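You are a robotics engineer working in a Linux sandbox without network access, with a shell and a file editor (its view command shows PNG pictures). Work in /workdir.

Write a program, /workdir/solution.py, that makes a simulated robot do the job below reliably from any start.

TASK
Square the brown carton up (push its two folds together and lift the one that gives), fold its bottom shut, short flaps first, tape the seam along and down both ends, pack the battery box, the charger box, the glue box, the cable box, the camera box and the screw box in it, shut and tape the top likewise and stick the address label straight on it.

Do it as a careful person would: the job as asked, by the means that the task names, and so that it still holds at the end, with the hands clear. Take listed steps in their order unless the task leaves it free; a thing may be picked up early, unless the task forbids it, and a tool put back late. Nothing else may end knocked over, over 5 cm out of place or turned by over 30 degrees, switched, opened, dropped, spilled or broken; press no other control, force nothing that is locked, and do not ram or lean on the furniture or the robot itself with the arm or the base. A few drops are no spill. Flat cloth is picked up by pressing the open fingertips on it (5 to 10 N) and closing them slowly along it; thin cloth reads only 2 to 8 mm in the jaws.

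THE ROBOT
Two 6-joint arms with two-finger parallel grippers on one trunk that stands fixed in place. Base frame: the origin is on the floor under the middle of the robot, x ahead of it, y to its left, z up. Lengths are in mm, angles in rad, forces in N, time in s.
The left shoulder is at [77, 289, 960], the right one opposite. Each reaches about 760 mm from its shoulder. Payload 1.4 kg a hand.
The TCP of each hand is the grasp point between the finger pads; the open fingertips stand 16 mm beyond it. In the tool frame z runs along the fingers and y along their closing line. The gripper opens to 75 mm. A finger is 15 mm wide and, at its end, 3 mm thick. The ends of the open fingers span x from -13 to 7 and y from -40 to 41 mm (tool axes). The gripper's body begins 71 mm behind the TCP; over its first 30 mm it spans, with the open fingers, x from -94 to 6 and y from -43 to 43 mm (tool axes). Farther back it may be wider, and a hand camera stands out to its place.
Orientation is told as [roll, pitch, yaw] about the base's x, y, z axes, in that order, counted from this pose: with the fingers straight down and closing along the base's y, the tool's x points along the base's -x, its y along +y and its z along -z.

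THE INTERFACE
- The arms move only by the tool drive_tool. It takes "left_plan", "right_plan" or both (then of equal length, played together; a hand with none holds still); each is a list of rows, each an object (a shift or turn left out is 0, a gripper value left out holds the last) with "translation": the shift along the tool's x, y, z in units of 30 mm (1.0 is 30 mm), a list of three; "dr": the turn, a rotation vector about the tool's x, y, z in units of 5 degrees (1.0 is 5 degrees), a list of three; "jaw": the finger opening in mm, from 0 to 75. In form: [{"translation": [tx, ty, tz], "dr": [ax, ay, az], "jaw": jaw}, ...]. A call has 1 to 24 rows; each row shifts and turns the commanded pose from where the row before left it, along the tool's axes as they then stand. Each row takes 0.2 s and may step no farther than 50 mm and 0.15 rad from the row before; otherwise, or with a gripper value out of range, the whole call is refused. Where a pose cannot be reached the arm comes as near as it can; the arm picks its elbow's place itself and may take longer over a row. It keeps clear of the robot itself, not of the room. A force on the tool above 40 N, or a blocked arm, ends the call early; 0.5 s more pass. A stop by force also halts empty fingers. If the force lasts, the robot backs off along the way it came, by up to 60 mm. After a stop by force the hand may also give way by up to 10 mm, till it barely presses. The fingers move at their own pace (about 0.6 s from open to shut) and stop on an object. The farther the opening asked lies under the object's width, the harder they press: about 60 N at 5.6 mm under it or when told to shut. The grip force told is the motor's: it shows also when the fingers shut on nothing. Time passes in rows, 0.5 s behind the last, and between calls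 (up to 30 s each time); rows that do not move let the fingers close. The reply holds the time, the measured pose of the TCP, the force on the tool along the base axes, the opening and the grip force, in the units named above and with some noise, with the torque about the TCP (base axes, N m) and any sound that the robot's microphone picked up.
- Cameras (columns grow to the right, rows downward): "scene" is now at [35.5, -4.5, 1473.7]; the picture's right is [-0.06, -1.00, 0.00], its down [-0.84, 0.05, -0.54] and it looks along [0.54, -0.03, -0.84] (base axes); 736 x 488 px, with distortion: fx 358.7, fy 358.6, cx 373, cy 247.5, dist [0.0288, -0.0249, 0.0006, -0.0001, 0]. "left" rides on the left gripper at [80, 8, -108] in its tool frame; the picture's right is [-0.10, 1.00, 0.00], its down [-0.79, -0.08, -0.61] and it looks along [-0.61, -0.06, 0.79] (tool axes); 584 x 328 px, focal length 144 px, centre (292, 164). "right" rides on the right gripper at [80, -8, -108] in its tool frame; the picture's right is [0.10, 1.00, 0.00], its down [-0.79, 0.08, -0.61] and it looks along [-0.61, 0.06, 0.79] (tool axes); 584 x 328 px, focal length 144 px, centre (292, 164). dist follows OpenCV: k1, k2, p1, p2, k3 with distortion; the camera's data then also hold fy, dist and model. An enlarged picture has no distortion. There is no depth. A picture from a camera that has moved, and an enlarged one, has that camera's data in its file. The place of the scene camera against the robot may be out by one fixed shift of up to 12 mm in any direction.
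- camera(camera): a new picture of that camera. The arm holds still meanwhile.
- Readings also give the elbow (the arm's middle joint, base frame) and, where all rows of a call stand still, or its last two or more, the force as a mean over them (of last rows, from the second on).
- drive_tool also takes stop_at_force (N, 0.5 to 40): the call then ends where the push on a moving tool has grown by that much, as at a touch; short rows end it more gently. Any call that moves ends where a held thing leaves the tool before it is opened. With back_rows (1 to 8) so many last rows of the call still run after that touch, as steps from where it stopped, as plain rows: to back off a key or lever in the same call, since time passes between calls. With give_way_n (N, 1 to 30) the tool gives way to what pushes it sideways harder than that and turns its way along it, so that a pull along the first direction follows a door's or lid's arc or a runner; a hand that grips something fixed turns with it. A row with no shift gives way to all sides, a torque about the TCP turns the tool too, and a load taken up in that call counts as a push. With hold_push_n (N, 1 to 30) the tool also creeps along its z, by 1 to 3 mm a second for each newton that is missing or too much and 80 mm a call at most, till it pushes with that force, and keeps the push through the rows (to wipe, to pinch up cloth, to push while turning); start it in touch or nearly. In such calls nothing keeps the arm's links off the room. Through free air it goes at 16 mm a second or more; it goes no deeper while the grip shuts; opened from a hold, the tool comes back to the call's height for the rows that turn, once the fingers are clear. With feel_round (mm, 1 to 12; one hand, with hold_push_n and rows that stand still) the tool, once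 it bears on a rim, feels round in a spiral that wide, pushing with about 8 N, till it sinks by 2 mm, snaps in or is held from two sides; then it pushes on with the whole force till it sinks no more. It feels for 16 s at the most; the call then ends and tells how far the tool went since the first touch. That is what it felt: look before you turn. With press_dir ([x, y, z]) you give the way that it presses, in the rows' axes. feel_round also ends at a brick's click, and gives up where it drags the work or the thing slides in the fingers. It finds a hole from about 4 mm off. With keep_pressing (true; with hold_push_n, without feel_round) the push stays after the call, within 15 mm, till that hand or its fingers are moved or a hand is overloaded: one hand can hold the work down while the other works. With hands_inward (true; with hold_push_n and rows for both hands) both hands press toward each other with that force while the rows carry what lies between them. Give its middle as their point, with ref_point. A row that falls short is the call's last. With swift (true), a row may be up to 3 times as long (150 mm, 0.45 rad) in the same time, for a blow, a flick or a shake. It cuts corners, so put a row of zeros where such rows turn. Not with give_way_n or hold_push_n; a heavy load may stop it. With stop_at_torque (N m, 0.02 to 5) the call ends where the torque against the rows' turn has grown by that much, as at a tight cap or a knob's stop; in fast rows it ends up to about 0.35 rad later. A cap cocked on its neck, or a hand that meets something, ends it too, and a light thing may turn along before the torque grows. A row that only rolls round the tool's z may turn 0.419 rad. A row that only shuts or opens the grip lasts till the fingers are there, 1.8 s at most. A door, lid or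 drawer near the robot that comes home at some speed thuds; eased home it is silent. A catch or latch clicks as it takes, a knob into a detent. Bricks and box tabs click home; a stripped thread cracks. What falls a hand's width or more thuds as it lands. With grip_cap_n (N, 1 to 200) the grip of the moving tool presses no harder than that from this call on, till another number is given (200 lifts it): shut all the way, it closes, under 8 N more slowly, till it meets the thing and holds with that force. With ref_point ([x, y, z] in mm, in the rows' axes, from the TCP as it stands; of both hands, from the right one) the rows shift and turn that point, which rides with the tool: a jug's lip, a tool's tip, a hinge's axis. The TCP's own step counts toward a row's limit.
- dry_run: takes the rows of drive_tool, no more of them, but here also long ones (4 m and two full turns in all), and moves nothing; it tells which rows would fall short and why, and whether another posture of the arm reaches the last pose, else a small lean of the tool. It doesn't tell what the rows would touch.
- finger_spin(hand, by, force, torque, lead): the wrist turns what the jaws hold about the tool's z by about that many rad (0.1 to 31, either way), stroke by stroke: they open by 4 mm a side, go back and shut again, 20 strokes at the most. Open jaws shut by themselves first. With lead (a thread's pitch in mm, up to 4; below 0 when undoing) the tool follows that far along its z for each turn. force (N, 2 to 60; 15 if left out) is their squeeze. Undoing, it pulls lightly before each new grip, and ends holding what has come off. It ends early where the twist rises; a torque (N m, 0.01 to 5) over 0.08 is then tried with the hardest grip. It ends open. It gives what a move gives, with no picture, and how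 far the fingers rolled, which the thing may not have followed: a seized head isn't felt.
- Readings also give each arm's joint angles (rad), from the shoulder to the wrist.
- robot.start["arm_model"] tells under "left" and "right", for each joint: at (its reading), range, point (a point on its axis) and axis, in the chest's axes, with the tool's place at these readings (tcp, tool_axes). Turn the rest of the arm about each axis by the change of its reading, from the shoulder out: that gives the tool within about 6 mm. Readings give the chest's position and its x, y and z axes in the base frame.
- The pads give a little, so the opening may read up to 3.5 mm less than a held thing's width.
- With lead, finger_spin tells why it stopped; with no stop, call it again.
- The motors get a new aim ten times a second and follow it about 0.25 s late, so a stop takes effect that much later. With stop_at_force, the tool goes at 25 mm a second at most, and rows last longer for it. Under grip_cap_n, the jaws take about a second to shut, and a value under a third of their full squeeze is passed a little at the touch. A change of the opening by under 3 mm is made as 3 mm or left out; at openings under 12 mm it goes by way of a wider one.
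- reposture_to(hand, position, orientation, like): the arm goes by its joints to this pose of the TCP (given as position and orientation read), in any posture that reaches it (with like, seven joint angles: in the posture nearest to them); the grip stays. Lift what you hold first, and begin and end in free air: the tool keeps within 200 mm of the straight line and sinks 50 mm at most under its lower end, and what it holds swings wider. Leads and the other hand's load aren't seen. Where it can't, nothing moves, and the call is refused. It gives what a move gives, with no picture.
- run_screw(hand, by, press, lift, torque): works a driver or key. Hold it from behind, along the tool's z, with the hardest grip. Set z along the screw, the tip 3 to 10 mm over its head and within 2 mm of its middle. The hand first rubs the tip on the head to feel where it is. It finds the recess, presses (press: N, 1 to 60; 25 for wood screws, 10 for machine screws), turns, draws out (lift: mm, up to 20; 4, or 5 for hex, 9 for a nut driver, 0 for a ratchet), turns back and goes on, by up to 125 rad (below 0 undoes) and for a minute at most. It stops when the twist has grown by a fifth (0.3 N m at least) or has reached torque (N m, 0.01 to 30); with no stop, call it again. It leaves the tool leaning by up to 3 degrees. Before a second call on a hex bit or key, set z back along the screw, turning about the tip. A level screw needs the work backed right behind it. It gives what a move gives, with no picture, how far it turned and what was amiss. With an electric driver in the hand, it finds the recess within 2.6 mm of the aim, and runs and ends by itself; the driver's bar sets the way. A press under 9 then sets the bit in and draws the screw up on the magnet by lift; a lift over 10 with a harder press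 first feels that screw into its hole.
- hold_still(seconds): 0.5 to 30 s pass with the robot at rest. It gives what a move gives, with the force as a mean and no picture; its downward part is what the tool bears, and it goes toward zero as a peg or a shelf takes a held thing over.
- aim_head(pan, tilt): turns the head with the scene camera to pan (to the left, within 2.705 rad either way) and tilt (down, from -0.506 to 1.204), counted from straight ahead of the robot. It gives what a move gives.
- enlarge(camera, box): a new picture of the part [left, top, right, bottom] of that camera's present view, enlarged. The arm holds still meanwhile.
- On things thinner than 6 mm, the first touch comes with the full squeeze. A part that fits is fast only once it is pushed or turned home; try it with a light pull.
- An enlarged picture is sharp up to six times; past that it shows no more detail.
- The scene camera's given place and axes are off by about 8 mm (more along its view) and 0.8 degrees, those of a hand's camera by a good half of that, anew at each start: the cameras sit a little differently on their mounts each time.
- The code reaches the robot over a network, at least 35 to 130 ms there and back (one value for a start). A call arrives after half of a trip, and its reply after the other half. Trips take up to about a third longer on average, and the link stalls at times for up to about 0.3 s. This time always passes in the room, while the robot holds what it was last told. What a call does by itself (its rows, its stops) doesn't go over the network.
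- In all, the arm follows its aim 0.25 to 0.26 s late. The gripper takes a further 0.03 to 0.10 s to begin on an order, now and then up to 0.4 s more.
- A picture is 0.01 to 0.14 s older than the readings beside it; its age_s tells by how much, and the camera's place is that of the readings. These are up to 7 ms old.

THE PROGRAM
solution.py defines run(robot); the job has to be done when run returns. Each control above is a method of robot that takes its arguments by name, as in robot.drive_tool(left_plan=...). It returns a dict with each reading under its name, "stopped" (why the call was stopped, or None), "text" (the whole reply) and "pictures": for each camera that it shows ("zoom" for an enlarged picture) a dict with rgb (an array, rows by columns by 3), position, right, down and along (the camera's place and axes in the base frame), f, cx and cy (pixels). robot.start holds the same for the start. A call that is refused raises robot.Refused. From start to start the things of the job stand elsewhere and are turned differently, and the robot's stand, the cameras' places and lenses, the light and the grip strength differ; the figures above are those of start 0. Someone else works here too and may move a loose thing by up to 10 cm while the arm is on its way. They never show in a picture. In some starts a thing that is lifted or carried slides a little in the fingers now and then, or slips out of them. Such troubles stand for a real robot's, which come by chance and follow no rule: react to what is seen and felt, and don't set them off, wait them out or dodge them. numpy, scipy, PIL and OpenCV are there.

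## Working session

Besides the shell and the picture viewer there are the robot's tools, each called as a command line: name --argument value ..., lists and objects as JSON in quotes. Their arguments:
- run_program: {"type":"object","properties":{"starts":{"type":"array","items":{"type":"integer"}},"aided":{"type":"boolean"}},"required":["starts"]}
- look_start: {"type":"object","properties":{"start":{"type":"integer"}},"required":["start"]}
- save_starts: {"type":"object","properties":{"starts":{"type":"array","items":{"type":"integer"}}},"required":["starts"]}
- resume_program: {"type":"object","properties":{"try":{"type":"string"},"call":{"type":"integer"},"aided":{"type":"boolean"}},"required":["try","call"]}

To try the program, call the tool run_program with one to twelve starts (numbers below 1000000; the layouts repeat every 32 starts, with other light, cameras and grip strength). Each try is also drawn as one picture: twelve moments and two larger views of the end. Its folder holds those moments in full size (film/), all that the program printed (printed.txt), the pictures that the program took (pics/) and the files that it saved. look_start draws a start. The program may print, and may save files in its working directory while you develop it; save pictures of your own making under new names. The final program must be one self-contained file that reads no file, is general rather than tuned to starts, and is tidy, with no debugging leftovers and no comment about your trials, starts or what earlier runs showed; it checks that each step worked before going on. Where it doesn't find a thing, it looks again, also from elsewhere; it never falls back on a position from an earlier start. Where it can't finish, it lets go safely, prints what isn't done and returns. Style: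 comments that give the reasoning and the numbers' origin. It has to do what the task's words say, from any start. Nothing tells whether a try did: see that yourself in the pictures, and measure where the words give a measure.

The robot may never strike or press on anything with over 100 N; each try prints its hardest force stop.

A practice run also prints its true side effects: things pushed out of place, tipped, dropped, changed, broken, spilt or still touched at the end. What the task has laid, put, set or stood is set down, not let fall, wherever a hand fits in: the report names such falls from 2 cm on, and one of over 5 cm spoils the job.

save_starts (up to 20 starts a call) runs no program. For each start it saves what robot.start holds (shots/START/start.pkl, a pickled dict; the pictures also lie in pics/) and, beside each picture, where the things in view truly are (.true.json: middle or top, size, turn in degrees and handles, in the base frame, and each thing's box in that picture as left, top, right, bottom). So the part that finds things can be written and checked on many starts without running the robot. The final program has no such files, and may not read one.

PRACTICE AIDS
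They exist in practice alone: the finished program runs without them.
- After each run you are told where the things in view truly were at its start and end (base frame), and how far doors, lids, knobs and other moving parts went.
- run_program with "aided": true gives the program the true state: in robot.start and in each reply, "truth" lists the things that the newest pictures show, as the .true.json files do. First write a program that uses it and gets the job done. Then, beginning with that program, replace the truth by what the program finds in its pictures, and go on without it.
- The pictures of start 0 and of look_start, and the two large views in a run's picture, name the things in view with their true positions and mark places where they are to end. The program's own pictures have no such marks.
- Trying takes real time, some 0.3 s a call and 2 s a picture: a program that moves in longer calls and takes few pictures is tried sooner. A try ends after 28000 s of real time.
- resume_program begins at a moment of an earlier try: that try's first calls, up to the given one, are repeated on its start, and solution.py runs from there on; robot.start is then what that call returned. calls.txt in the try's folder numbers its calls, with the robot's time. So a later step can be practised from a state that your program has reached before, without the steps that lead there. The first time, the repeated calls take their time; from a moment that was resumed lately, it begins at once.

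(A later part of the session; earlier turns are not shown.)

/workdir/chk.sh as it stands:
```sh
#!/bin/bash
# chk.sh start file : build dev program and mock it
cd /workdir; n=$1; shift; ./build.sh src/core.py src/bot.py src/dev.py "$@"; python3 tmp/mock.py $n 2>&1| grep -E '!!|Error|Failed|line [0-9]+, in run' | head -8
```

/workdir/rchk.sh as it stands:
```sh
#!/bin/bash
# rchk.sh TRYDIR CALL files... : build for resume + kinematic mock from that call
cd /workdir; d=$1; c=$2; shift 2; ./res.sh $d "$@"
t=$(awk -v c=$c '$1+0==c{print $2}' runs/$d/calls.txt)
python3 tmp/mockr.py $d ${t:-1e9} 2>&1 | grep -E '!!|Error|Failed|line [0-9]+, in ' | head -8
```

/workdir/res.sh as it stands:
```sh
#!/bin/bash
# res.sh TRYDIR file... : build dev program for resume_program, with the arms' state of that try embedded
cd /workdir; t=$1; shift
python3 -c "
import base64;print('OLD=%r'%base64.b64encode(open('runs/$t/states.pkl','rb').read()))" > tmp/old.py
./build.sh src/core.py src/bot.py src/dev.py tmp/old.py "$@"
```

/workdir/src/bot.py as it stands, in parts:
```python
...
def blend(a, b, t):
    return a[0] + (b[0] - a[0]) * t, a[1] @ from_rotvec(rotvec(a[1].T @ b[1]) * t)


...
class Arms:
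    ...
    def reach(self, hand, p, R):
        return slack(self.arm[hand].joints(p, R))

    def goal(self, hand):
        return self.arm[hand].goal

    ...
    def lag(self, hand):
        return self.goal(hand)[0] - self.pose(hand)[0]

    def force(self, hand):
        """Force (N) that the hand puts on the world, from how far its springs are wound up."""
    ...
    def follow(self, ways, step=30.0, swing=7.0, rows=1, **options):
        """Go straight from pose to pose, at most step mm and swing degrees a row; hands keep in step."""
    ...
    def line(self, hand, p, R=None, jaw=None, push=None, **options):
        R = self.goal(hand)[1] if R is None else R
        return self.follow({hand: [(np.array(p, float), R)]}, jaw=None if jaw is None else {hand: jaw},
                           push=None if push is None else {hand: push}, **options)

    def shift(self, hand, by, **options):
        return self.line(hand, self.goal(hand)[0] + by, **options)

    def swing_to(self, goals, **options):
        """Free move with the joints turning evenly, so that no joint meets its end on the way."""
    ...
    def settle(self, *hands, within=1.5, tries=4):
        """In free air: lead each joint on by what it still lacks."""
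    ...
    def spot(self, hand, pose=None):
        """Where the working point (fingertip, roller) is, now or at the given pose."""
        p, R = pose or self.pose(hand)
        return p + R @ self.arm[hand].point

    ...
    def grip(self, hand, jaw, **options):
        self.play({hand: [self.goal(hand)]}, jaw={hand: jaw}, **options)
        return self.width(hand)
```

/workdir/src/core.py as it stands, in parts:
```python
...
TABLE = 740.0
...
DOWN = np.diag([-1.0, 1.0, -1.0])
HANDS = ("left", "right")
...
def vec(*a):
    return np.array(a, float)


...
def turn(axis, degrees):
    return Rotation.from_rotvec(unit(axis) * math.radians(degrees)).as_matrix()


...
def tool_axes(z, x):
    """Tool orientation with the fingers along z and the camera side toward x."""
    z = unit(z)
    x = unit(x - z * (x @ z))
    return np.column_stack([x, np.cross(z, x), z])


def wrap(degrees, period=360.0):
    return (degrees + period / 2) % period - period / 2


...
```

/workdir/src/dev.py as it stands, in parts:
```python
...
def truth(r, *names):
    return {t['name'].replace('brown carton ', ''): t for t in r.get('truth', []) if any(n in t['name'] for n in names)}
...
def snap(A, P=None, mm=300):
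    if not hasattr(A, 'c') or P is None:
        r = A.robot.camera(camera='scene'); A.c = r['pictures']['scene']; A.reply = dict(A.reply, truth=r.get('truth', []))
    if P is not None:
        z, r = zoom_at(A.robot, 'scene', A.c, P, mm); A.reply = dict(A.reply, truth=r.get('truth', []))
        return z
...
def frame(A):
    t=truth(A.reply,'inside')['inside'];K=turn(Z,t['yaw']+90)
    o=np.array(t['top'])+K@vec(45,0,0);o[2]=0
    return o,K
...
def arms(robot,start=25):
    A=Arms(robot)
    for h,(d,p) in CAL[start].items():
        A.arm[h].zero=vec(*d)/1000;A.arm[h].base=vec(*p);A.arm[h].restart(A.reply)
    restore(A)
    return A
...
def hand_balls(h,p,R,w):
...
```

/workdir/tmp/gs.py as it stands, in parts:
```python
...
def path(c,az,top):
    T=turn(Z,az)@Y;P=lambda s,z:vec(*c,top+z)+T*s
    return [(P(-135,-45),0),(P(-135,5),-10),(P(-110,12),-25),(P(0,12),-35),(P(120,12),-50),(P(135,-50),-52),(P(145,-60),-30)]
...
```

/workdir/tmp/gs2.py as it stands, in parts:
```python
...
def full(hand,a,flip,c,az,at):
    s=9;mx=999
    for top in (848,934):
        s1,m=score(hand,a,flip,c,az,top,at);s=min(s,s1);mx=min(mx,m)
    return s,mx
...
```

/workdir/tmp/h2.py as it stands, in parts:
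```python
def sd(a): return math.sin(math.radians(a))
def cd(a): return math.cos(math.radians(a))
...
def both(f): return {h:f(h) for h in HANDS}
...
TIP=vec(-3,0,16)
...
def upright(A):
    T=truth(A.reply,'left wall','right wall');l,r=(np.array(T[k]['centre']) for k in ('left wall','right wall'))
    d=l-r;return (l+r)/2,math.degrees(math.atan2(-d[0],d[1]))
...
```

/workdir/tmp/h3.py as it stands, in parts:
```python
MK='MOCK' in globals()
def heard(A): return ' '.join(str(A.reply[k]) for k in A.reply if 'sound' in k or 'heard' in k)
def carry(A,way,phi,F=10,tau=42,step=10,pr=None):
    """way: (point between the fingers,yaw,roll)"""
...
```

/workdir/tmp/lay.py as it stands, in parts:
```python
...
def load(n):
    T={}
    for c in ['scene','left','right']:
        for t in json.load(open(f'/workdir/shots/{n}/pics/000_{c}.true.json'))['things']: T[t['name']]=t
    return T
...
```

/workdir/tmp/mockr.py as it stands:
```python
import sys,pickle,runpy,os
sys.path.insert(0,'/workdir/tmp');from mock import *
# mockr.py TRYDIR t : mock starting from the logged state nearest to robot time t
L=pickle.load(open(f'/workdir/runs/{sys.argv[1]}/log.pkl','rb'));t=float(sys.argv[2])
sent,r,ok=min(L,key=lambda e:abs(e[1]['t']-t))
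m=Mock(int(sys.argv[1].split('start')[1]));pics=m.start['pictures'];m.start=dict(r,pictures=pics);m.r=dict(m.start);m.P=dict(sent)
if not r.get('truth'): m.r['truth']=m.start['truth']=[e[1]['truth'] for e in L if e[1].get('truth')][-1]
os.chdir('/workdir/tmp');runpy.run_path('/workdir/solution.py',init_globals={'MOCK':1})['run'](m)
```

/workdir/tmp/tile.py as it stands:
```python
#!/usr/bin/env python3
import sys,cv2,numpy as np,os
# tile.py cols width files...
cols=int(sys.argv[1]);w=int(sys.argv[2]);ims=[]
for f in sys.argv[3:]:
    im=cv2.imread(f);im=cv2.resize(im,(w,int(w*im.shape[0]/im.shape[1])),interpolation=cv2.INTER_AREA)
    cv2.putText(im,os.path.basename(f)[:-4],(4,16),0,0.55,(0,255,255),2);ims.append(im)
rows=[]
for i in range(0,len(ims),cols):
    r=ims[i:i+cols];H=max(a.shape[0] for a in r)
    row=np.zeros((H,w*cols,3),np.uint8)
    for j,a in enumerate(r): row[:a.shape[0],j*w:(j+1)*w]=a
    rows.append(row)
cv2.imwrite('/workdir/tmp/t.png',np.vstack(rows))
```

resume_program --try "055_start25" --call 234 --aided true

```text
start 25: the program ran to its end; ended at 464 s after 60 calls; force stops 0; side effects: none; picture: runs/056_start25/film.png
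truly, at the start (base frame, mm): battery box middle [387.0, 116.0, 749.0], turned -144.0 degrees; brown carton inside top [445.0, -105.0, 828.0], turned -90.0 degrees; charger box middle [601.0, 267.0, 757.0], turned 140.0 degrees; glue box middle [444.0, 211.0, 753.0], turned -178.0 degrees; cable box middle [515.0, 85.0, 752.0], turned -2.0 degrees; camera box middle [432.0, 336.0, 751.0], turned -15.0 degrees; screw box middle [550.0, 158.0, 750.0], turned -67.0 degrees; address label middle [665.0, 150.0, 815.0], turned -90.0 degrees; brown carton left bottom flap middle [400.0, -70.0, 749.0], turned to 0.0 degrees (shut 90.0, open 0.0); brown carton front bottom flap middle [396.0, -105.0, 742.0], turned to 0.0 degrees (shut 90.0, open 0.0); brown carton left wall middle [490.0, -70.0, 749.0], turned to 2.0 degrees (shut 90.0, open 0.0); brown carton back bottom flap middle [396.0, -275.0, 752.0], turned to 0.0 degrees (shut 90.0, open 0.0); brown carton back wall middle [490.0, -275.0, 752.0], turned to 178.0 degrees (shut 90.0, open 0.0); brown carton left top flap middle [580.0, -70.0, 749.0], turned to 0.0 degrees (shut 90.0, open 0.0); brown carton front top flap middle [584.0, -105.0, 742.0], turned to 0.0 degrees (shut 90.0, open 0.0); brown carton back top flap middle [584.0, -275.0, 752.0], turned to 0.0 degrees (shut 90.0, open 0.0)
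truly, at the end (base frame, mm): brown carton middle [496.0, -64.0, 792.0], turned -92.0 degrees; battery box middle [394.0, 113.0, 749.0], turned -151.0 degrees; charger box middle [601.0, 267.0, 757.0], turned 140.0 degrees; glue box middle [444.0, 211.0, 753.0], turned -178.0 degrees; cable box middle [523.0, 95.0, 752.0], turned 10.0 degrees; camera box middle [432.0, 336.0, 751.0], turned -15.0 degrees; screw box middle [550.0, 158.0, 750.0], turned -67.0 degrees; address label middle [665.0, 150.0, 815.0], turned -90.0 degrees; brown carton right top flap middle [406.0, -181.0, 882.0], turned to 0.0 degrees (shut 90.0, open 0.0); brown carton left top flap middle [413.0, 62.0, 882.0], turned to 0.7 degrees (shut 90.0, open 0.0); brown carton right wall middle [406.0, -181.0, 792.0], turned to 91.4 degrees (shut 90.0, open 0.0); red tape gun middle [422.0, -510.0, 769.0], turned 42.0 degrees; brown carton left wall middle [413.0, 62.0, 792.0], turned to 91.4 degrees (shut 90.0, open 0.0); brown carton right bottom flap middle [408.0, -138.0, 746.0], turned to 89.9 degrees (shut 90.0, open 0.0); brown carton back top flap middle [323.0, -55.0, 886.0], turned to 0.6 degrees (shut 90.0, open 0.0); brown carton left bottom flap middle [410.0, 19.0, 746.0], turned to 89.9 degrees (shut 90.0, open 0.0)
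truly, parts that move: brown carton left bottom flap turns from 90 (shut) to 0 (open) degrees: 0 at the start, 0 to 92.9 on the way, 89.9 at the end; brown carton front bottom flap turns from 90 (shut) to 0 (open) degrees: 0 at the start, 0 to 90.4 on the way, 90.2 at the end; brown carton left wall turns from 90 (shut) to 0 (open) degrees: 2 at the start, 2 to 92 on the way, 91.4 at the end; brown carton back bottom flap turns from 90 (shut) to 0 (open) degrees: 0 at the start, 0 to 90.4 on the way, 90 at the end; brown carton back wall turns from 90 (shut) to 0 (open) degrees: 178 at the start, 88 to 178 on the way, 88.6 at the end; brown carton left top flap turns from 90 (shut) to 0 (open) degrees: 0 at the start, 0 to 0.8 on the way, 0.7 at the end; brown carton front top flap turns from 90 (shut) to 0 (open) degrees: 0 at the start, 0 to 1.1 on the way, 1.1 at the end; brown carton back top flap turns from 90 (shut) to 0 (open) degrees: 0 at the start, 0 to 0.6 on the way, 0.6 at the end
restored 378.6 378.8
{'red tape gun': {'name': 'red tape gun', 'centre': [422.0, -510.0, 769.0], 'size': [307.0, 125.0, 58.0], 'yaw': 42.0, 'tilt': 0, 'foot_top_z': [740.0, 798.0], 'handles': [[365.0, -586.0, 769.0]]}}
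{'right wall': ([401.0, -179.0, 876.0], None, 91.4), 'left wall': ([401.0, 65.0, 876.0], None, 91.4)}
0 [396  63 881  -1  -8   2] [ 400 -175  885    1   10    0] [399.0, -58.0, 940.0]
15 [395  63 901  -2  -6   2] [ 402 -176  904   -1    9    1] [414.0, -59.0, 958.0]
30 [397  62 912  -1  -7   2] [ 401 -176  914    0   10    0] [427.0, -60.0, 963.0]
45 [397  62 911   0  -8   2] [ 402 -176  911    0   10    0] [439.0, -60.0, 952.0]
60 [398  62 898   0  -8   2] [ 402 -176  899    0   10    0] [450.0, -60.0, 929.0]
75 [399  63 878   0  -8   1] [ 402 -175  878    0   10    0] [456.0, -59.0, 895.0]
90 [399  63 849   0  -8   1] [ 402 -175  848    0    9    0] None
90 [399  63 831   0  -9   0] [ 402 -175  828    0   10    0] None
{'right wall': ([415.0, -179.0, 828.0], None, 91.4), 'left wall': ([413.0, 65.0, 829.0], None, 91.4)}
0 [391  63 841   0  -8   2] [ 400 -175  850    1   10    0] None
15 [392  63 856  -2  -6   3] [ 404 -176  866    0    9    0] None
30 [393  62 867  -1  -7   3] [ 405 -176  875    0   10    0] None
45 [394  63 868   0  -7   2] [ 404 -176  873    0   10    0] None
60 [395  63 860   0  -8   2] [ 404 -175  866    0   10    0] None
75 [396  63 847   0  -8   2] [ 406 -176  852   -1   10   -1] None
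90 [396  63 827   1  -8   2] [ 404 -176  830   -1   10    0] None
90 [406  60 809  -1  -7   2] [ 404 -178  807    0   10    0] None
{'right wall': ([406.0, -181.0, 792.0], None, 91.4), 'left wall': ([413.0, 62.0, 792.0], None, 91.4), 'back wall': ([323.0, -55.0, 792.0], None, 88.6)}
 t=464 lF[0 0 1] rF[ 0  0 -2] |right T 0|left T 1|right B 90|back T 1|left B 90
```

```bash
cd /workdir
python3 - <<'EOF'
import sys;sys.path.insert(0,'tmp')
from lay import load
import pickle,numpy as np,cv2
ims=[]
for n in range(32):
    T=load(n)
    if n<1: print([(k,t.get('size')) for k,t in T.items() if 'carton' not in k])
    print(n,*[(k[:5],[int(v) for v in t['centre']],int(t['yaw'])) for k,t in T.items() if 'carton' not in k and not k.endswith('box')])
    c=pickle.load(open(f'shots/{n}/start.pkl','rb'))['pictures']['scene']
    if n==0: print({k:v for k,v in c.items() if k!='rgb'})
    xs=np.arange(1100,100,-5.);ys=np.arange(750,-850,-5.)
    P=np.stack([*np.meshgrid(xs,ys,indexing='ij'),np.full((len(xs),len(ys)),740.)],-1)-np.array(c['position'])
    d=P@np.array(c['along']);u=c['cx']+c['f']*(P@np.array(c['right']))/d;v=c['cy']+c['f']*(P@np.array(c['down']))/d
    im=cv2.remap(c['rgb'][:,:,::-1].copy(),u.astype('f'),v.astype('f'),cv2.INTER_LINEAR)
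    for x in (300,500): cv2.line(im,(0,(1100-x)//5),(320,(1100-x)//5),(255,255,255))
    for y in (0,450): cv2.line(im,((750-y)//5,0),((750-y)//5,200),(255,255,255))
    cv2.putText(im,str(n),(5,20),0,.6,(0,0,255),2);ims.append(im)
cv2.imwrite('tmp/t.png',np.vstack([np.hstack(ims[i:i+4]) for i in range(0,32,4)]))
EOF
```

```text
[('battery box', [88.0, 52.0, 18.0]), ('charger box', [72.0, 46.0, 34.0]), ('glue box', [104.0, 30.0, 26.0]), ('cable box', [84.0, 44.0, 24.0]), ('camera box', [56.0, 42.0, 22.0]), ('screw box', [58.0, 38.0, 20.0]), ('address label', [76.0, 114.0, 0.0]), ('label feeder', [120.0, 118.0, 75.0])]
0 ('addre', [674, 63, 815], -78) ('label', [700, 68, 777], -78)
{'position': array([  35.5,   -4.5, 1473.7]), 'right': array([-0.0552, -0.9985,  0.    ]), 'down': array([-0.841 ,  0.0465, -0.539 ]), 'along': array([ 0.5382, -0.0297, -0.8423]), 'f': 358.7, 'cx': 373.0, 'cy': 247.5, 'fy': 358.6, 'dist': array([ 0.0288, -0.0249,  0.0006, -0.0001,  0.    ]), 'model': 'radial', 'age_s': 0.023}
1 ('addre', [737, 103, 815], -84)
2 ('addre', [755, 221, 815], -92)
3 ('addre', [645, 44, 815], -113)
4 ('addre', [665, 0, 815], -90)
5 ('addre', [615, 0, 815], -90)
6 ('addre', [615, 200, 815], -90) ('label', [641, 200, 777], -90)
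7 ('addre', [756, 189, 815], -84)
8 ('addre', [653, 166, 815], -82)
9 ('addre', [565, 150, 815], -90)
10 ('addre', [615, 0, 815], -90)
11 ('addre', [646, 154, 815], -108)
12 ('addre', [620, 85, 815], -100)
13 ('addre', [615, 0, 815], -90)
14 ('addre', [565, 50, 815], -90) ('label', [591, 50, 777], -90)
15 ('addre', [596, 263, 815], -95)
16 ('addre', [754, 228, 815], -60)
17 ('addre', [699, 165, 815], -111) ('label', [723, 156, 777], -111)
18 ('addre', [581, 20, 815], -90)
19 ('addre', [633, 225, 815], -80) ('label', [659, 230, 777], -80)
20 ('addre', [633, -51, 815], -83)
21 ('addre', [578, 50, 815], -88) ('label', [604, 51, 777], -88)
22 ('addre', [615, 200, 815], -90)
23 ('addre', [646, 76, 815], -87)
24 ('addre', [626, 26, 815], -119)
25 ('addre', [665, 150, 815], -90)
26 ('addre', [565, 100, 815], -90)
27 ('addre', [565, 150, 815], -90)
28 ('addre', [615, 150, 815], -90) ('label', [641, 150, 777], -90)
29 ('addre', [596, 82, 815], -84)
30 ('addre', [565, 150, 815], -90)
31 ('addre', [615, 100, 815], -90) ('label', [641, 100, 777], -90)
```

View /workdir/tmp/t.png

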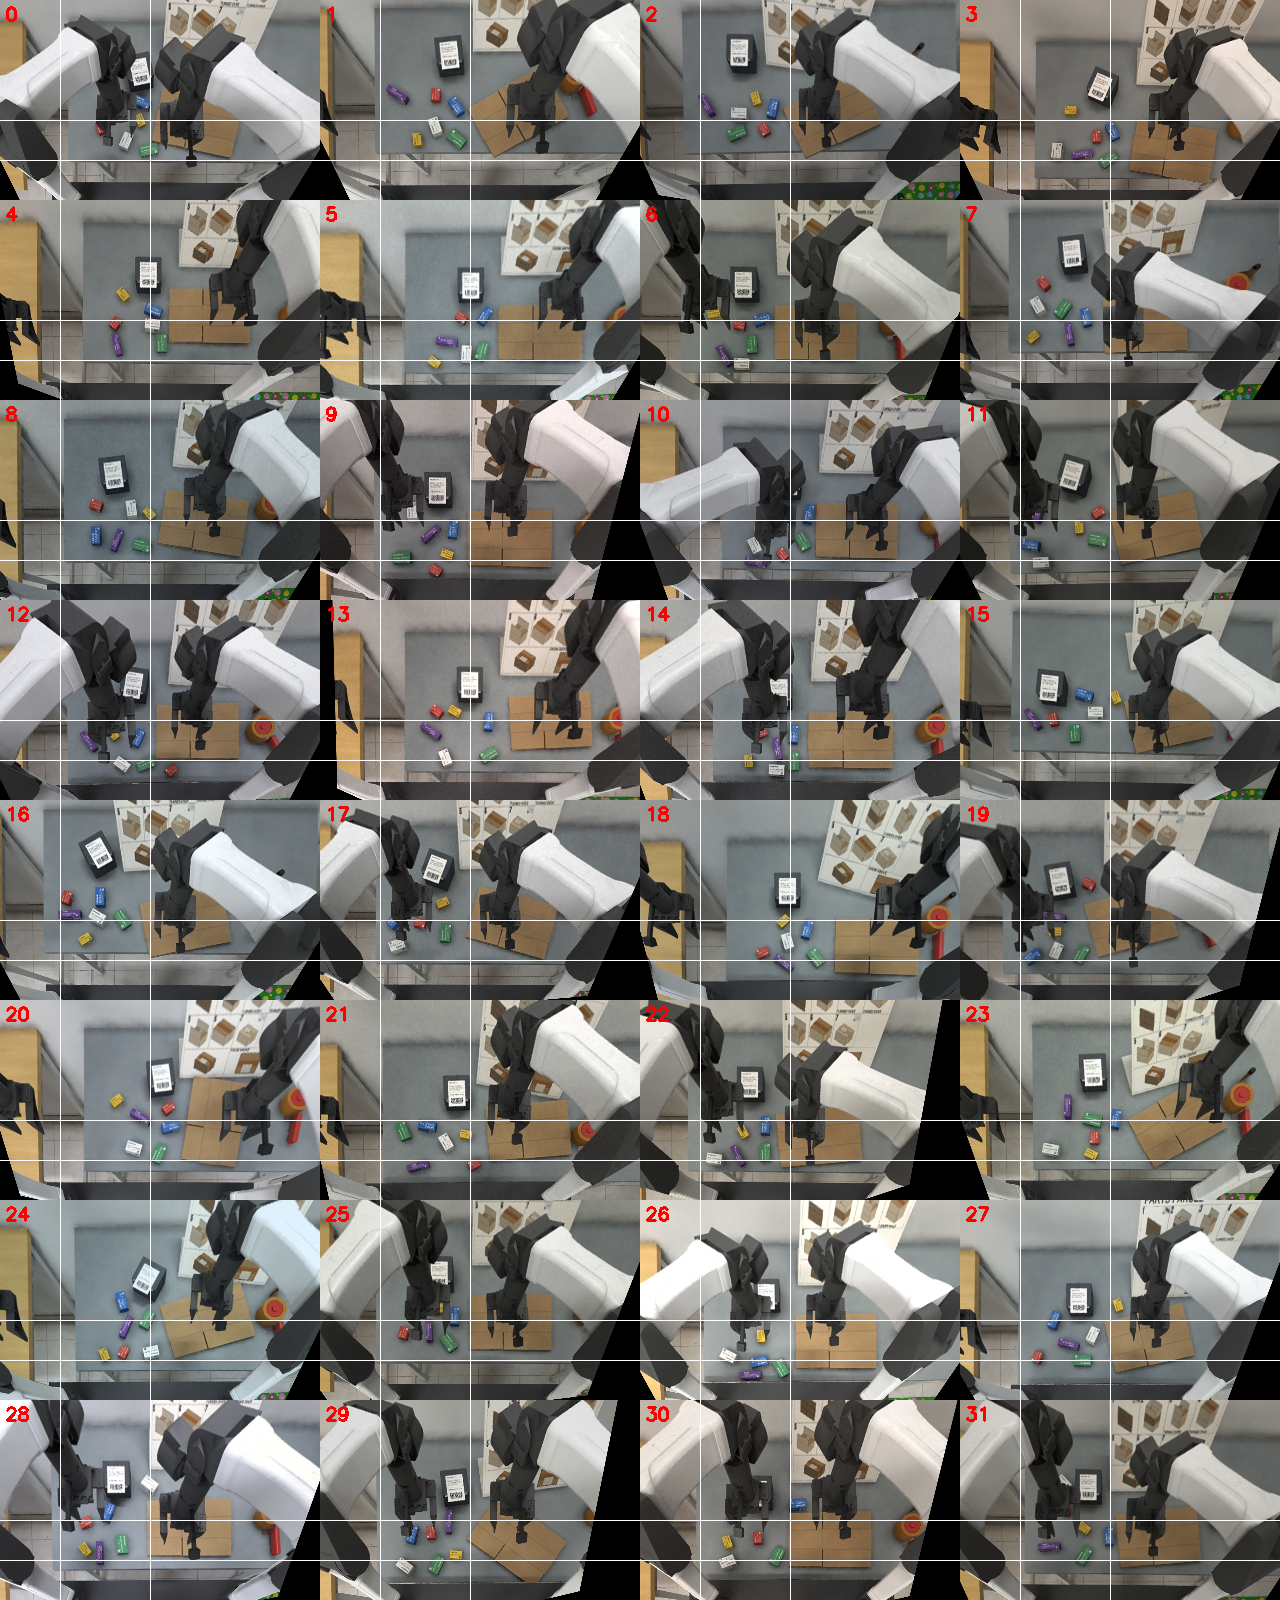

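```bash
cd /workdir
cat > tmp/m2.py <<'EOF'
exec(open('src/core.py').read());exec(open('src/bot.py').read());exec(open('src/dev.py').read())
def clr(p,R,w,c,K):
    P,r=hand_balls('left',p,R,w);L=(P-c)@K;best=1e9
    for cc,hf in (((83,0,835),(2,121,95)),((-83,0,835),(2,121,95)),((0,119,835),(85,2,95)),((0,-119,835),(85,2,95))):
        d=np.abs(L-cc)-hf;best=min(best,(np.linalg.norm(np.maximum(d,0),axis=1)+np.minimum(d.max(1),0)-r).min())
    return best
for C in ((400,-30),(430,-30),(400,-70),(400,20)):
  for psi in (-20,0,20):
    c=vec(*C,0);K=turn(Z,psi);out=[]
    for lat,w in ((-48,54),(0,38),(48,58)):
        best=None
        for lam in (0,5,10,15,20):
          for a in (-30,-20,-10,0,10):
            for sig in (np.array((14,18,22,26))*np.sign(lat) if lat else (0,5)):
                R=K@turn(Y,-sig)@turn(X,-lam)@tool_axes(-Z,Y);tip_=c+K@vec(lat,a,754);p=tip_-R@vec(-3,0,16)
                top=c+K@vec(lat*.3,a,950)-R@vec(-3,0,16)
                s=min(reach('left',p,R),reach('left',top,R))
                if s<.03: continue
                d=min(clr(p+(top-p)*t,R,w,c,K) for t in (0,.25,.5))
                if best is None or min(d,8)-.1*lam-.1*abs(sig)>best[0]: best=(min(d,8)-.1*lam-.1*abs(sig),round(d),lam,a,int(sig),round(s,2))
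        out.append(best and best[1:])
    print(C,psi,out)
EOF
python3 tmp/m2.py
```

```text
(400, -30) -20 [None, (5, 15, -30, 5, 0.14), (4, 0, 0, 26, 0.61)]
(400, -30) 0 [None, (5, 15, -30, 5, 0.16), (4, 0, -20, 26, 0.32)]
(400, -30) 20 [(-9, 20, 10, -14, 0.21), (5, 15, -30, 5, 0.12), (4, 5, -20, 26, 0.14)]
(430, -30) -20 [None, (-3, 20, -30, 5, 0.07), (4, 0, 0, 26, 0.58)]
(430, -30) 0 [None, (-3, 20, -30, 5, 0.18), (4, 0, -20, 26, 0.23)]
(430, -30) 20 [(-9, 20, 10, -14, 0.03), (-3, 20, -30, 5, 0.15), (3, 10, -20, 26, 0.28)]
(400, -70) -20 [None, (-9, 20, 10, 5, 0.17), (4, 0, 0, 26, 0.5)]
(400, -70) 0 [None, (-9, 20, 10, 0, 0.16), (4, 0, 0, 26, 0.2)]
(400, -70) 20 [(-9, 20, 10, -14, 0.08), (-9, 20, 10, 0, 0.31), (3, 15, -30, 26, 0.22)]
(400, 20) -20 [None, (15, 0, -10, 5, 0.1), (4, 0, 0, 26, 0.71)]
(400, 20) 0 [None, (14, 5, -20, 5, 0.09), (4, 0, -20, 26, 0.49)]
(400, 20) 20 [(-3, 20, -30, -18, 0.09), (14, 10, -30, 5, 0.15), (4, 0, 0, 26, 0.29)]
```

```bash
cd /workdir && cat > tmp/m2.py <<'EOF'
exec(open('src/core.py').read());exec(open('src/bot.py').read());exec(open('src/dev.py').read())
def clr(p,R,w,c,K):
    P,r=hand_balls('left',p,R,w);L=(P-c)@K;best=1e9
    for cc,hf in (((83,0,835),(2,121,95)),((-83,0,835),(2,121,95)),((0,119,835),(85,2,95)),((0,-119,835),(85,2,95))):
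        d=np.abs(L-cc)-hf;best=min(best,(np.linalg.norm(np.maximum(d,0),axis=1)+np.minimum(d.max(1),0)-r).min())
    return best
def pose(c,K,lat,a,z,sig,lam):
    R=K@turn(Y,-sig)@turn(X,-lam)@tool_axes(-Z,Y);return c+K@vec(lat,a,z)-R@vec(-3,0,16),R
for C in ((400,-30),(430,-30),(400,-70),(400,20),(370,-30),(370,-70)):
  for psi in (0,20,42):
    c=vec(*C,0);K=turn(Z,psi);out=[]
    for lat,w in ((-46,38),(0,54),(46,58)):
        best=None
        for lam in (0,5,10,15):
          for a in (-30,-20,-10,0,10):
            for sig in (np.array((10,14,18,22,26))*np.sign(lat) if lat else (0,5)):
                b=pose(c,K,lat,a,754,sig,lam);s=reach('left',*b)
                if s<.03: continue
                d=clr(*b,w,c,K)
                if best is not None and min(d,6)-.1*lam-.1*abs(sig)<best[0]: continue
                for l2,s2 in ((0,0),(10,0),(10,10),(20,10),(25,10)):
                    t=pose(c,K,0,-20,950,s2,l2);s1=min(reach('left',*blend(b,t,k)) for k in (.25,.5,.75,1))
                    if s1>.03: break
                else: continue
                d=min(d,*(clr(*blend(b,t,k),w,c,K) for k in (.15,.3,.5)))
                if best is None or min(d,6)-.1*lam-.1*abs(sig)>best[0]: best=(min(d,6)-.1*lam-.1*abs(sig),round(d),lam,a,int(sig),round(min(s,s1),2),l2,s2)
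        out.append(best and best[1:])
    print(C,psi,out)
EOF
python3 tmp/m2.py
```

```text
(400, -30) 0 [(8, 5, -20, -18, 0.16, 10, 10), (6, 0, -20, 0, 0.2, 10, 10), (5, 0, -20, 26, 0.2, 10, 10)]
(400, -30) 20 [(8, 5, -20, -18, 0.04, 10, 10), (6, 0, -20, 0, 0.04, 10, 10), (5, 0, -20, 26, 0.04, 10, 10)]
(400, -30) 42 [(5, 0, -10, -18, 0.18, 20, 10), (5, 0, -10, 0, 0.22, 20, 10), (5, 0, -10, 26, 0.27, 20, 10)]
(430, -30) 0 [(3, 10, -30, -14, 0.21, 20, 10), (6, 0, -20, 5, 0.26, 20, 10), (5, 0, -20, 26, 0.4, 20, 10)]
(430, -30) 20 [(3, 10, -30, -14, 0.2, 20, 10), (5, 5, -20, 0, 0.08, 20, 10), (5, 0, -20, 26, 0.28, 20, 10)]
(430, -30) 42 [(6, 10, -30, -18, 0.23, 20, 10), (5, 10, -30, 0, 0.27, 20, 10), (4, 5, -20, 22, 0.12, 20, 10)]
(400, -70) 0 [(-1, 15, -30, -14, 0.37, 20, 10), (5, 0, -10, 5, 0.17, 20, 10), (5, 0, -20, 26, 0.37, 20, 10)]
(400, -70) 20 [(-1, 15, -30, -14, 0.33, 20, 10), (5, 10, -30, 0, 0.18, 20, 10), (5, 0, -10, 26, 0.18, 20, 10)]
(400, -70) 42 [(2, 10, -30, -14, 0.15, 25, 10), (2, 10, -30, 0, 0.13, 25, 10), (0, 10, -30, 22, 0.15, 25, 10)]
(400, 20) 0 [(6, 0, -20, -18, 0.07, 10, 0), (6, 0, -20, 0, 0.07, 10, 0), (5, 0, -20, 26, 0.07, 10, 0)]
(400, 20) 20 [(6, 0, -20, -18, 0.09, 10, 0), (6, 0, -20, 0, 0.09, 10, 0), (5, 0, -20, 26, 0.09, 10, 0)]
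(400, 20) 42 [(6, 0, -20, -18, 0.1, 10, 0), (6, 0, -20, 0, 0.1, 10, 0), (5, 0, -10, 26, 0.1, 10, 0)]
(370, -30) 0 [(6, 0, -20, -18, 0.16, 10, 10), (6, 0, -20, 0, 0.29, 10, 10), (5, 0, -20, 26, 0.29, 10, 10)]
(370, -30) 20 [(6, 0, -20, -18, 0.19, 10, 10), (6, 0, -20, 0, 0.19, 10, 10), (5, 0, -20, 26, 0.19, 10, 10)]
(370, -30) 42 [(6, 0, -20, -18, 0.39, 20, 10), (6, 0, -20, 0, 0.39, 20, 10), (5, 0, -10, 26, 0.44, 20, 10)]
(370, -70) 0 [(8, 10, -30, -18, 0.09, 10, 10), (6, 0, -20, 0, 0.06, 10, 10), (5, 0, -20, 26, 0.09, 10, 10)]
(370, -70) 20 [(5, 5, -20, -18, 0.1, 20, 10), (5, 0, -10, 0, 0.06, 20, 10), (5, 0, -20, 26, 0.3, 20, 10)]
(370, -70) 42 [(5, 5, -20, -18, 0.3, 20, 10), (5, 5, -20, 0, 0.29, 20, 10), (4, 5, -20, 22, 0.25, 20, 10)]
```

```bash
cd /workdir && cat > tmp/box.py <<'EOF'
BOXES={'battery':(88,52,18),'charger':(72,46,34),'glue':(104,30,26),'cable':(84,44,24),'camera':(56,42,22),'screw':(58,38,20)}
KNOWN={}
def box_at(A,name):
    t=truth(A.reply,name).get(name+' box')
    if t: KNOWN[name]=np.array(t['centre']),t['yaw']
    return KNOWN[name]
def at_tip(P,R): return P-R@TIP,R
def pick(A,name,leans=(0,5,-5,10,-10,15,-15,20,-20,25,-25,30,-30,35,-35,40,-40),off=0):
    c,yaw=box_at(A,name);L,w,hh=BOXES[name];g=max(5,hh-15)
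    for lean in leans:
        for q in sorted((0,180),key=lambda q:abs(wrap(yaw+q-math.degrees(math.atan2(c[1]-300,c[0]-60))))):
            R0=turn(Z,yaw+q)@DOWN;R=R0@turn(Y,lean);P=vec(c[0],c[1],TABLE+g)-off*R0[:,0]
            if min(A.reach('left',*at_tip(P+d*Z,R)) for d in (0,60))>.04: break
        else: continue
        break
    A.arm['left'].point=TIP
    A.swing_to({'left':at_tip(P+60*Z,R)},jaw={'left':min(75,w+24)});A.line('left',*at_tip(P+30*Z,R),step=15);A.settle('left',within=2,tries=2)
    A.line('left',*at_tip(P,R),step=10);A.settle('left',within=2,tries=1)
    print(name,'lean',lean,'err',(A.spot('left')-P).round(),'width',A.grip('left',0,grip_cap_n=25),A.grip('left',0),A.reply['left_grip_force'])
    A.line('left',*at_tip(P+60*Z,R),step=15)
    return lean,g
def park(A,name,xy,yaw,lean,g):
    R=turn(Z,yaw)@DOWN@turn(Y,lean);P=vec(*xy,TABLE+g)
    A.swing_to({'left':at_tip(P+60*Z,R)});A.line('left',*at_tip(P+10*Z,R),step=15);A.settle('left',within=2,tries=1);A.line('left',*at_tip(P,R),step=5)
    A.grip('left',BOXES[name][1]+16);A.line('left',*at_tip(P+60*Z,R),step=15)
def inside(c,yaw,lat,a,z,sig,lam):
    K=turn(Z,yaw);return at_tip(c*vec(1,1,0)+K@vec(lat,a,z),K@turn(Y,-sig)@turn(X,-lam)@tool_axes(-Z,Y))
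def put(A,name,c,yaw,lat,floor,sig,lam,g,a=-20):
    L,w,hh=BOXES[name];z=floor+g*cd(sig)+w/2*abs(sd(sig))+1;l=lat-g*sd(sig)-np.sign(sig)*w/2*(1-cd(sig))
    top=inside(c,yaw,0,-20,955+g,10,15);low=inside(c,yaw,l,a,z,sig,lam)
    A.swing_to({'left':inside(c,yaw,0,215,955+g,0,0)});A.follow({'left':[top]});A.settle('left',within=3,tries=2)
    A.follow({'left':[blend(top,low,.85)]},step=15);A.settle('left',within=2,tries=1);A.follow({'left':[low]},step=6)
    print('   lag',A.lag('left').round(),'F',A.force('left').round(),heard(A));A.grip('left',w+9)
    A.follow({'left':[blend(low,top,.2)]},step=8);A.follow({'left':[top,inside(c,yaw,0,215,955,0,0)]},step=20)
    snap(A);K=turn(Z,yaw);t=truth(A.reply,name).get(name+' box');print('   ',t and ((K.T@(vec(*t['centre'])-c*vec(1,1,0))).round(),t['yaw'],t['tilt']),upright(A) if not MK else '')
EOF
cat > tmp/k7.py <<'EOF'
@logged
def run(robot):
    A=arms(robot);snap(A)
    for n,c,y in (('battery',(394,113,749),-151),('charger',(601,267,757),140),('glue',(444,211,753),-178),('cable',(523,95,752),10),('camera',(432,336,751),-15),('screw',(550,158,750),-67)): KNOWN[n]=vec(*c),y
    for n,xy,yw in (('battery',(345,275),0),('cable',(500,410),15)):
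        park(A,n,xy,yw,*pick(A,n));KNOWN[n]=vec(*xy,750),yw
    A.shift('left',100*Z)
    c=vec(409.5,-60,805);S=vec(395,-30,805)
    carry(A,[(c,-2,0),(c+6*Z,-2,0),(S+6*Z,0,0),(S,0,0)],both(lambda h:10))
    A.follow({'left':[(A.goal('left')[0]+vec(0,50,60),A.goal('left')[1])],'right':[(A.goal('right')[0]+vec(0,-100,60),A.goal('right')[1])]});snap(A)
    for n,lat,floor,sig,lam in (('battery',-3,748,0,0),('charger',51,748,22,0),('glue',-52,748,-18,5),('cable',-3,766,0,0),('camera',48,782,18,0),('screw',-3,790,0,0)):
        c,yaw=(S,0) if MK else upright(A)
        lean,g=pick(A,n,off=12);put(A,n,c,yaw,lat,floor,sig,lam,g)
    A.follow({'left':[inside(c,yaw,0,-20,965,10,15)]});robot.camera(camera='left');A.follow({'left':[inside(c,yaw,0,215,955,0,0)]});snap(A,S,200)
EOF
tail -1 runs/056_start25/calls.txt; ./rchk.sh 056_start25 294 tmp/h2.py tmp/h3.py tmp/box.py tmp/k7.py
```

```text
294 463.7 s enlarge
```

resume_program --try "056_start25" --call 294 --aided true

```text
start 25: the program crashed; ended at 530 s after 50 calls; force stops 1, the hardest at 40 N; side effects: none; picture: runs/057_start25/film.png
truly, at the start (base frame, mm): battery box middle [387.0, 116.0, 749.0], turned -144.0 degrees; brown carton inside top [445.0, -105.0, 828.0], turned -90.0 degrees; charger box middle [601.0, 267.0, 757.0], turned 140.0 degrees; glue box middle [444.0, 211.0, 753.0], turned -178.0 degrees; cable box middle [515.0, 85.0, 752.0], turned -2.0 degrees; camera box middle [432.0, 336.0, 751.0], turned -15.0 degrees; screw box middle [550.0, 158.0, 750.0], turned -67.0 degrees; address label middle [665.0, 150.0, 815.0], turned -90.0 degrees; brown carton left bottom flap middle [400.0, -70.0, 749.0], turned to 0.0 degrees (shut 90.0, open 0.0); brown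 carton front bottom flap middle [396.0, -105.0, 742.0], turned to 0.0 degrees (shut 90.0, open 0.0); brown carton left wall middle [490.0, -70.0, 749.0], turned to 2.0 degrees (shut 90.0, open 0.0); brown carton back bottom flap middle [396.0, -275.0, 752.0], turned to 0.0 degrees (shut 90.0, open 0.0); brown carton back wall middle [490.0, -275.0, 752.0], turned to 178.0 degrees (shut 90.0, open 0.0); brown carton left top flap middle [580.0, -70.0, 749.0], turned to 0.0 degrees (shut 90.0, open 0.0); brown carton front top flap middle [584.0, -105.0, 742.0], turned to 0.0 degrees (shut 90.0, open 0.0); brown carton back top flap middle [584.0, -275.0, 752.0], turned to 0.0 degrees (shut 90.0, open 0.0)
truly, at the end (base frame, mm): brown carton middle [295.0, -75.0, 876.0], turned -71.0 degrees; battery box middle [397.0, 123.0, 749.0], turned -160.0 degrees; brown carton inside top [377.0, -46.0, 921.0], turned -71.0 degrees; charger box middle [601.0, 267.0, 757.0], turned 140.0 degrees; glue box middle [431.0, 262.0, 753.0], turned -157.0 degrees; cable box middle [515.0, 95.0, 752.0], turned 4.0 degrees; camera box middle [432.0, 336.0, 751.0], turned -15.0 degrees; screw box middle [550.0, 158.0, 750.0], turned -67.0 degrees; address label middle [665.0, 150.0, 815.0], turned -90.0 degrees; brown carton left top flap middle [336.0, 71.0, 787.0], turned to 1.1 degrees (shut 90.0, open 0.0); brown carton left wall middle [336.0, 71.0, 876.0], turned to 91.4 degrees (shut 90.0, open 0.0); brown carton right wall middle [416.0, -159.0, 876.0], turned to 91.4 degrees (shut 90.0, open 0.0); red tape gun middle [421.0, -511.0, 769.0], turned 42.0 degrees; brown carton right top flap middle [416.0, -158.0, 787.0], turned to 1.1 degrees (shut 90.0, open 0.0); brown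 carton back top flap middle [457.0, -13.0, 783.0], turned to 0.7 degrees (shut 90.0, open 0.0); brown carton left bottom flap middle [351.0, 31.0, 922.0], turned to 92.2 degrees (shut 90.0, open 0.0)
truly, parts that move: brown carton left bottom flap turns from 90 (shut) to 0 (open) degrees: 0 at the start, 0 to 92.8 on the way, 92.2 at the end; brown carton front bottom flap turns from 90 (shut) to 0 (open) degrees: 0 at the start, 0 to 90.3 on the way, 90.2 at the end; brown carton left wall turns from 90 (shut) to 0 (open) degrees: 2 at the start, 2 to 91.4 on the way, 91.4 at the end; brown carton back bottom flap turns from 90 (shut) to 0 (open) degrees: 0 at the start, 0 to 90.3 on the way, 90.2 at the end; brown carton back wall turns from 90 (shut) to 0 (open) degrees: 178 at the start, 88.6 to 178 on the way, 88.6 at the end; brown carton left top flap turns from 90 (shut) to 0 (open) degrees: 0 at the start, 0 to 1.1 on the way, 1.1 at the end; brown carton front top flap turns from 90 (shut) to 0 (open) degrees: 0 at the start, 0 to 1.1 on the way, 0.8 at the end; brown carton back top flap turns from 90 (shut) to 0 (open) degrees: 0 at the start, 0 to 0.7 on the way, 0.7 at the end
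restored 463.5 464.2
battery lean 0 err [-39.  37.  -5.] width 0.0 0.0 18.9
cable lean 0 err [-54.  65.  -7.] width 0.7 0.7 0.1
   cut short: stopped in row 3 (left hand): the force on the tool passed its limit at 40 N (the readings are from after the stop); the commanded pose is now the measured one
Traceback (most recent call last):
  File "solution.py", line 418, in run
    try: f(robot)
         ~^^^^^^^
  File "solution.py", line 598, in run
    lean,g=pick(A,n,off=12);put(A,n,c,yaw,lat,floor,sig,lam,g)
           ~~~~^^^^^^^^^^^^
  File "solution.py", line 568, in pick
    A.line('left',*at_tip(P,R),step=10);A.settle('left',within=2,tries=1)
    ~~~~~~^^^^^^^^^^^^^^^^^^^^^^^^^^^^^
  File "solution.py", line 293, in line
    return self.follow({hand: [(np.array(p, float), R)]}, jaw=None if jaw is None else {hand: jaw},
           ~~~~~~~~~~~^^^^^^^^^^^^^^^^^^^^^^^^^^^^^^^^^^^^^^^^^^^^^^^^^^^^^^^^^^^^^^^^^^^^^^^^^^^^^
  File "solution.py", line 289, in follow
    return self.play(paths, **options)
           ~~~~~~~~~^^^^^^^^^^^^^^^^^^
  File "solution.py", line 402, in _logged
    assert ok or SOFT
           ^^^^^^^^^^
AssertionError
```

```bash
cd /workdir
cat > tmp/k8.py <<'EOF'
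def lab(A):
    t=truth(A.reply,'label').get('address label');return t and (t['centre'],t['yaw'],t.get('tilt'),t['size'],t.get('foot_top_z'))
@logged
def run(robot):
    A=arms(robot)
    A.swing_to({'left':(vec(250,400,950),DOWN),'right':(vec(300,-450,950),DOWN)},jaw=both(lambda h:0));snap(A);snap(A,vec(800,-130,860),190);snap(A,vec(660,150,800),90)
    if not MK: o,K=frame(A)
    else: o,K=vec(490,-105,0),np.eye(3)
    for h in HANDS: A.arm[h].point=TIP
    RL=turn(Z,-40)@turn(Y,-25)@DOWN;RR=turn(Y,-10)@DOWN
    P={'left':o+vec(-20,70,752),'right':o+vec(-20,-230,752)};R={'left':RL,'right':RR}
    G=lambda d,a=0:both(lambda h:at_tip(o+turn(Z,a)@(P[h]-o)+d,R[h]))
    A.swing_to(G(50*Z));A.follow({h:[g] for h,g in G(8*Z).items()});A.settle(*HANDS,within=2,tries=2)
    def pr(tag): print(tag,*[np.r_[A.spot(h).round(),A.force(h).round()].astype(int) for h in HANDS],[(t['top'],t['yaw']) for t in truth(A.reply,'inside').values()])
    A.follow({h:[g] for h,g in G(0*Z).items()},push=both(lambda h:-4*Z),step=4);pr('on')
    for d,a in (((0,-30,0),0),((-40,-30,0),0),((-40,-30,0),-15),((-40,-60,0),0)):
        A.follow({h:[g] for h,g in G(vec(*d),a).items()},step=6);pr(f'{d}{a}')
    A.follow({h:[g] for h,g in G(vec(-40,-60,60)).items()},push=both(lambda h:0*Z));A.swing_to({'right':(vec(300,-450,950),DOWN)})
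    Rl=turn(Y,35)@tool_axes(X,Y);P=vec(620,150,815);h='left'
    A.swing_to({h:at_tip(P+vec(-50,0,60),Rl)},jaw={h:26});A.line(h,*at_tip(P-35*X,Rl),step=12);A.settle(h);robot.camera(camera=h)
    A.line(h,*at_tip(P,Rl),step=6);A.settle(h);snap(A,vec(640,150,800),90);print(lab(A),A.spot(h))
    print(A.grip(h,0),lab(A));snap(A,vec(640,150,800),90)
    for d in ((-10,0,8),(-30,0,25),(-60,0,60),(-120,0,100)):
        A.line(h,*at_tip(P+vec(*d),Rl),step=6);snap(A,P+vec(*d),120);print(d,lab(A),A.spot(h).round(),A.force(h).round(1),heard(A))
    robot.camera(camera=h)
EOF
./chk.sh 25 tmp/h2.py tmp/h3.py tmp/box.py tmp/k8.py
```

```text
(no output)
```

run_program --starts '[25]' --aided true

```text
start 25: the program ran to its end; ended at 43 s after 36 calls; force stops 0; side effects: order label is still touched; picture: runs/058_start25/film.png
truly, at the start (base frame, mm): battery box middle [387.0, 116.0, 749.0], turned -144.0 degrees; brown carton inside top [445.0, -105.0, 828.0], turned -90.0 degrees; charger box middle [601.0, 267.0, 757.0], turned 140.0 degrees; glue box middle [444.0, 211.0, 753.0], turned -178.0 degrees; cable box middle [515.0, 85.0, 752.0], turned -2.0 degrees; camera box middle [432.0, 336.0, 751.0], turned -15.0 degrees; screw box middle [550.0, 158.0, 750.0], turned -67.0 degrees; address label middle [665.0, 150.0, 815.0], turned -90.0 degrees; brown carton left bottom flap middle [400.0, -70.0, 749.0], turned to 0.0 degrees (shut 90.0, open 0.0); brown carton front bottom flap middle [396.0, -105.0, 742.0], turned to 0.0 degrees (shut 90.0, open 0.0); brown carton left wall middle [490.0, -70.0, 749.0], turned to 2.0 degrees (shut 90.0, open 0.0); brown carton back bottom flap middle [396.0, -275.0, 752.0], turned to 0.0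 degrees (shut 90.0, open 0.0); brown carton back wall middle [490.0, -275.0, 752.0], turned to 178.0 degrees (shut 90.0, open 0.0); brown carton left top flap middle [580.0, -70.0, 749.0], turned to 0.0 degrees (shut 90.0, open 0.0); brown carton front top flap middle [584.0, -105.0, 742.0], turned to 0.0 degrees (shut 90.0, open 0.0); brown carton back top flap middle [584.0, -275.0, 752.0], turned to 0.0 degrees (shut 90.0, open 0.0)
truly, at the end (base frame, mm): brown carton middle [454.0, -149.0, 742.0], turned -91.0 degrees; battery box middle [387.0, 116.0, 749.0], turned -144.0 degrees; brown carton inside top [409.0, -148.0, 828.0], turned -91.0 degrees; charger box middle [601.0, 267.0, 757.0], turned 140.0 degrees; glue box middle [444.0, 211.0, 753.0], turned -178.0 degrees; cable box middle [515.0, 85.0, 752.0], turned -2.0 degrees; camera box middle [432.0, 336.0, 751.0], turned -15.0 degrees; screw box middle [550.0, 158.0, 750.0], turned -67.0 degrees; address label middle [531.0, 148.0, 882.0], turned -92.0 degrees; brown carton back bottom flap middle [358.0, -318.0, 752.0], turned to 0.0 degrees (shut 90.0, open 0.0); label feeder middle [691.0, 150.0, 777.0], turned -90.0 degrees; brown carton back wall middle [452.0, -319.0, 752.0], turned to 178.0 degrees (shut 90.0, open 0.0); red tape gun middle [499.0, -573.0, 769.0], turned 5.0 degrees; brown carton left wall middle [454.0, -114.0, 749.0], turned to 2.0 degrees (shut 90.0, open 0.0); brown carton left top flap middle [544.0, -115.0, 749.0], turned to 0.0 degrees (shut 90.0, open 0.0); brown carton left bottom flap middle [364.0, -113.0, 749.0], turned to 0.0 degrees (shut 90.0, open 0.0)
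truly, parts that move: brown carton left bottom flap turns from 90 (shut) to 0 (open) degrees: 0 at the start, 0 to 0 on the way, 0 at the end; brown carton front bottom flap turns from 90 (shut) to 0 (open) degrees: 0 at the start, 0 to 0.1 on the way, 0.1 at the end; brown carton left wall turns from 90 (shut) to 0 (open) degrees: 2 at the start, 2 to 2 on the way, 2 at the end; brown carton back bottom flap turns from 90 (shut) to 0 (open) degrees: 0 at the start, 0 to 0 on the way, 0 at the end; brown carton back wall turns from 90 (shut) to 0 (open) degrees: 178 at the start, 178 to 178 on the way, 178 at the end; brown carton left top flap turns from 90 (shut) to 0 (open) degrees: 0 at the start, 0 to 0 on the way, 0 at the end; brown carton front top flap turns from 90 (shut) to 0 (open) degrees: 0 at the start, 0 to 0 on the way, 0 at the end; brown carton back top flap turns from 90 (shut) to 0 (open) degrees: 0 at the start, 0 to 0 on the way, 0 at the end
on [466 -33 752   1  -1  -6] [ 467 -335  751    0    0   -3] [([445.0, -105.0, 828.0], -90.0)]
(0, -30, 0)0 [467 -49 751   2  -3  -7] [ 466 -351  752    0   -2   -4] [([448.0, -117.0, 828.0], -91.0)]
(-40, -30, 0)0 [441 -59 753  -1  -1  -4] [ 442 -361  752   -2   -1   -2] [([424.0, -127.0, 828.0], -90.0)]
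(-40, -30, 0)-15 [446 -58 752   1  -1  -7] [ 383 -352  753   -1    0   -3] [([415.0, -127.0, 828.0], -99.0)]
(-40, -60, 0)0 [428 -80 753   1  -3  -7] [ 409 -380  751    2   -2   -5] [([409.0, -148.0, 828.0], -91.0)]
([665.0, 150.0, 815.0], -90.0, 0, [76.0, 114.0, 0.0], [814.0, 816.0]) [618.89 149.86 813.97]
0.0 ([668.0, 150.0, 827.0], -90.0, 4, [76.0, 114.0, 0.0], [815.0, 840.0])
(-10, 0, 8) ([659.0, 153.0, 826.0], -90.0, 0, [76.0, 114.0, 0.0], [815.0, 836.0]) [614. 152. 830.] [ 0.6 -0.4 -1.7] 
(-30, 0, 25) ([634.0, 150.0, 830.0], -91.0, 11, [76.0, 114.0, 0.0], [815.0, 845.0]) [589. 151. 838.] [ 0.5 -0.1 -0.1] 
(-60, 0, 60) ([597.0, 149.0, 848.0], -91.0, 37, [76.0, 114.0, 0.0], [815.0, 881.0]) [560. 151. 875.] [ 0.3 -0.1  0.1] 
(-120, 0, 100) ([531.0, 148.0, 882.0], -92.0, 47, [76.0, 114.0, 0.0], [842.0, 921.0]) [499. 150. 914.] [0.1 0.1 0. ]
```

```bash
cd /workdir && ls runs/058_start25/pics/*.png | xargs -n1 basename | tr '\n' ' '; f=($(ls runs/058_start25/pics/*zoom.png)); python3 tmp/tile.py 3 490 ${f[0]} ${f[1]} ${f[3]} ${f[5]} ${f[7]} $(ls runs/058_start25/pics/*left.png | tail -1); cp tmp/t.png tmp/t2.png; cp ${f[0]} tmp/t3.png
```

```text
000_left.png 000_right.png 000_scene.png 002_scene.png 003_zoom.png 004_zoom.png 024_left.png 030_zoom.png 032_zoom.png 034_zoom.png 037_zoom.png 039_zoom.png 042_zoom.png 043_left.png 
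```

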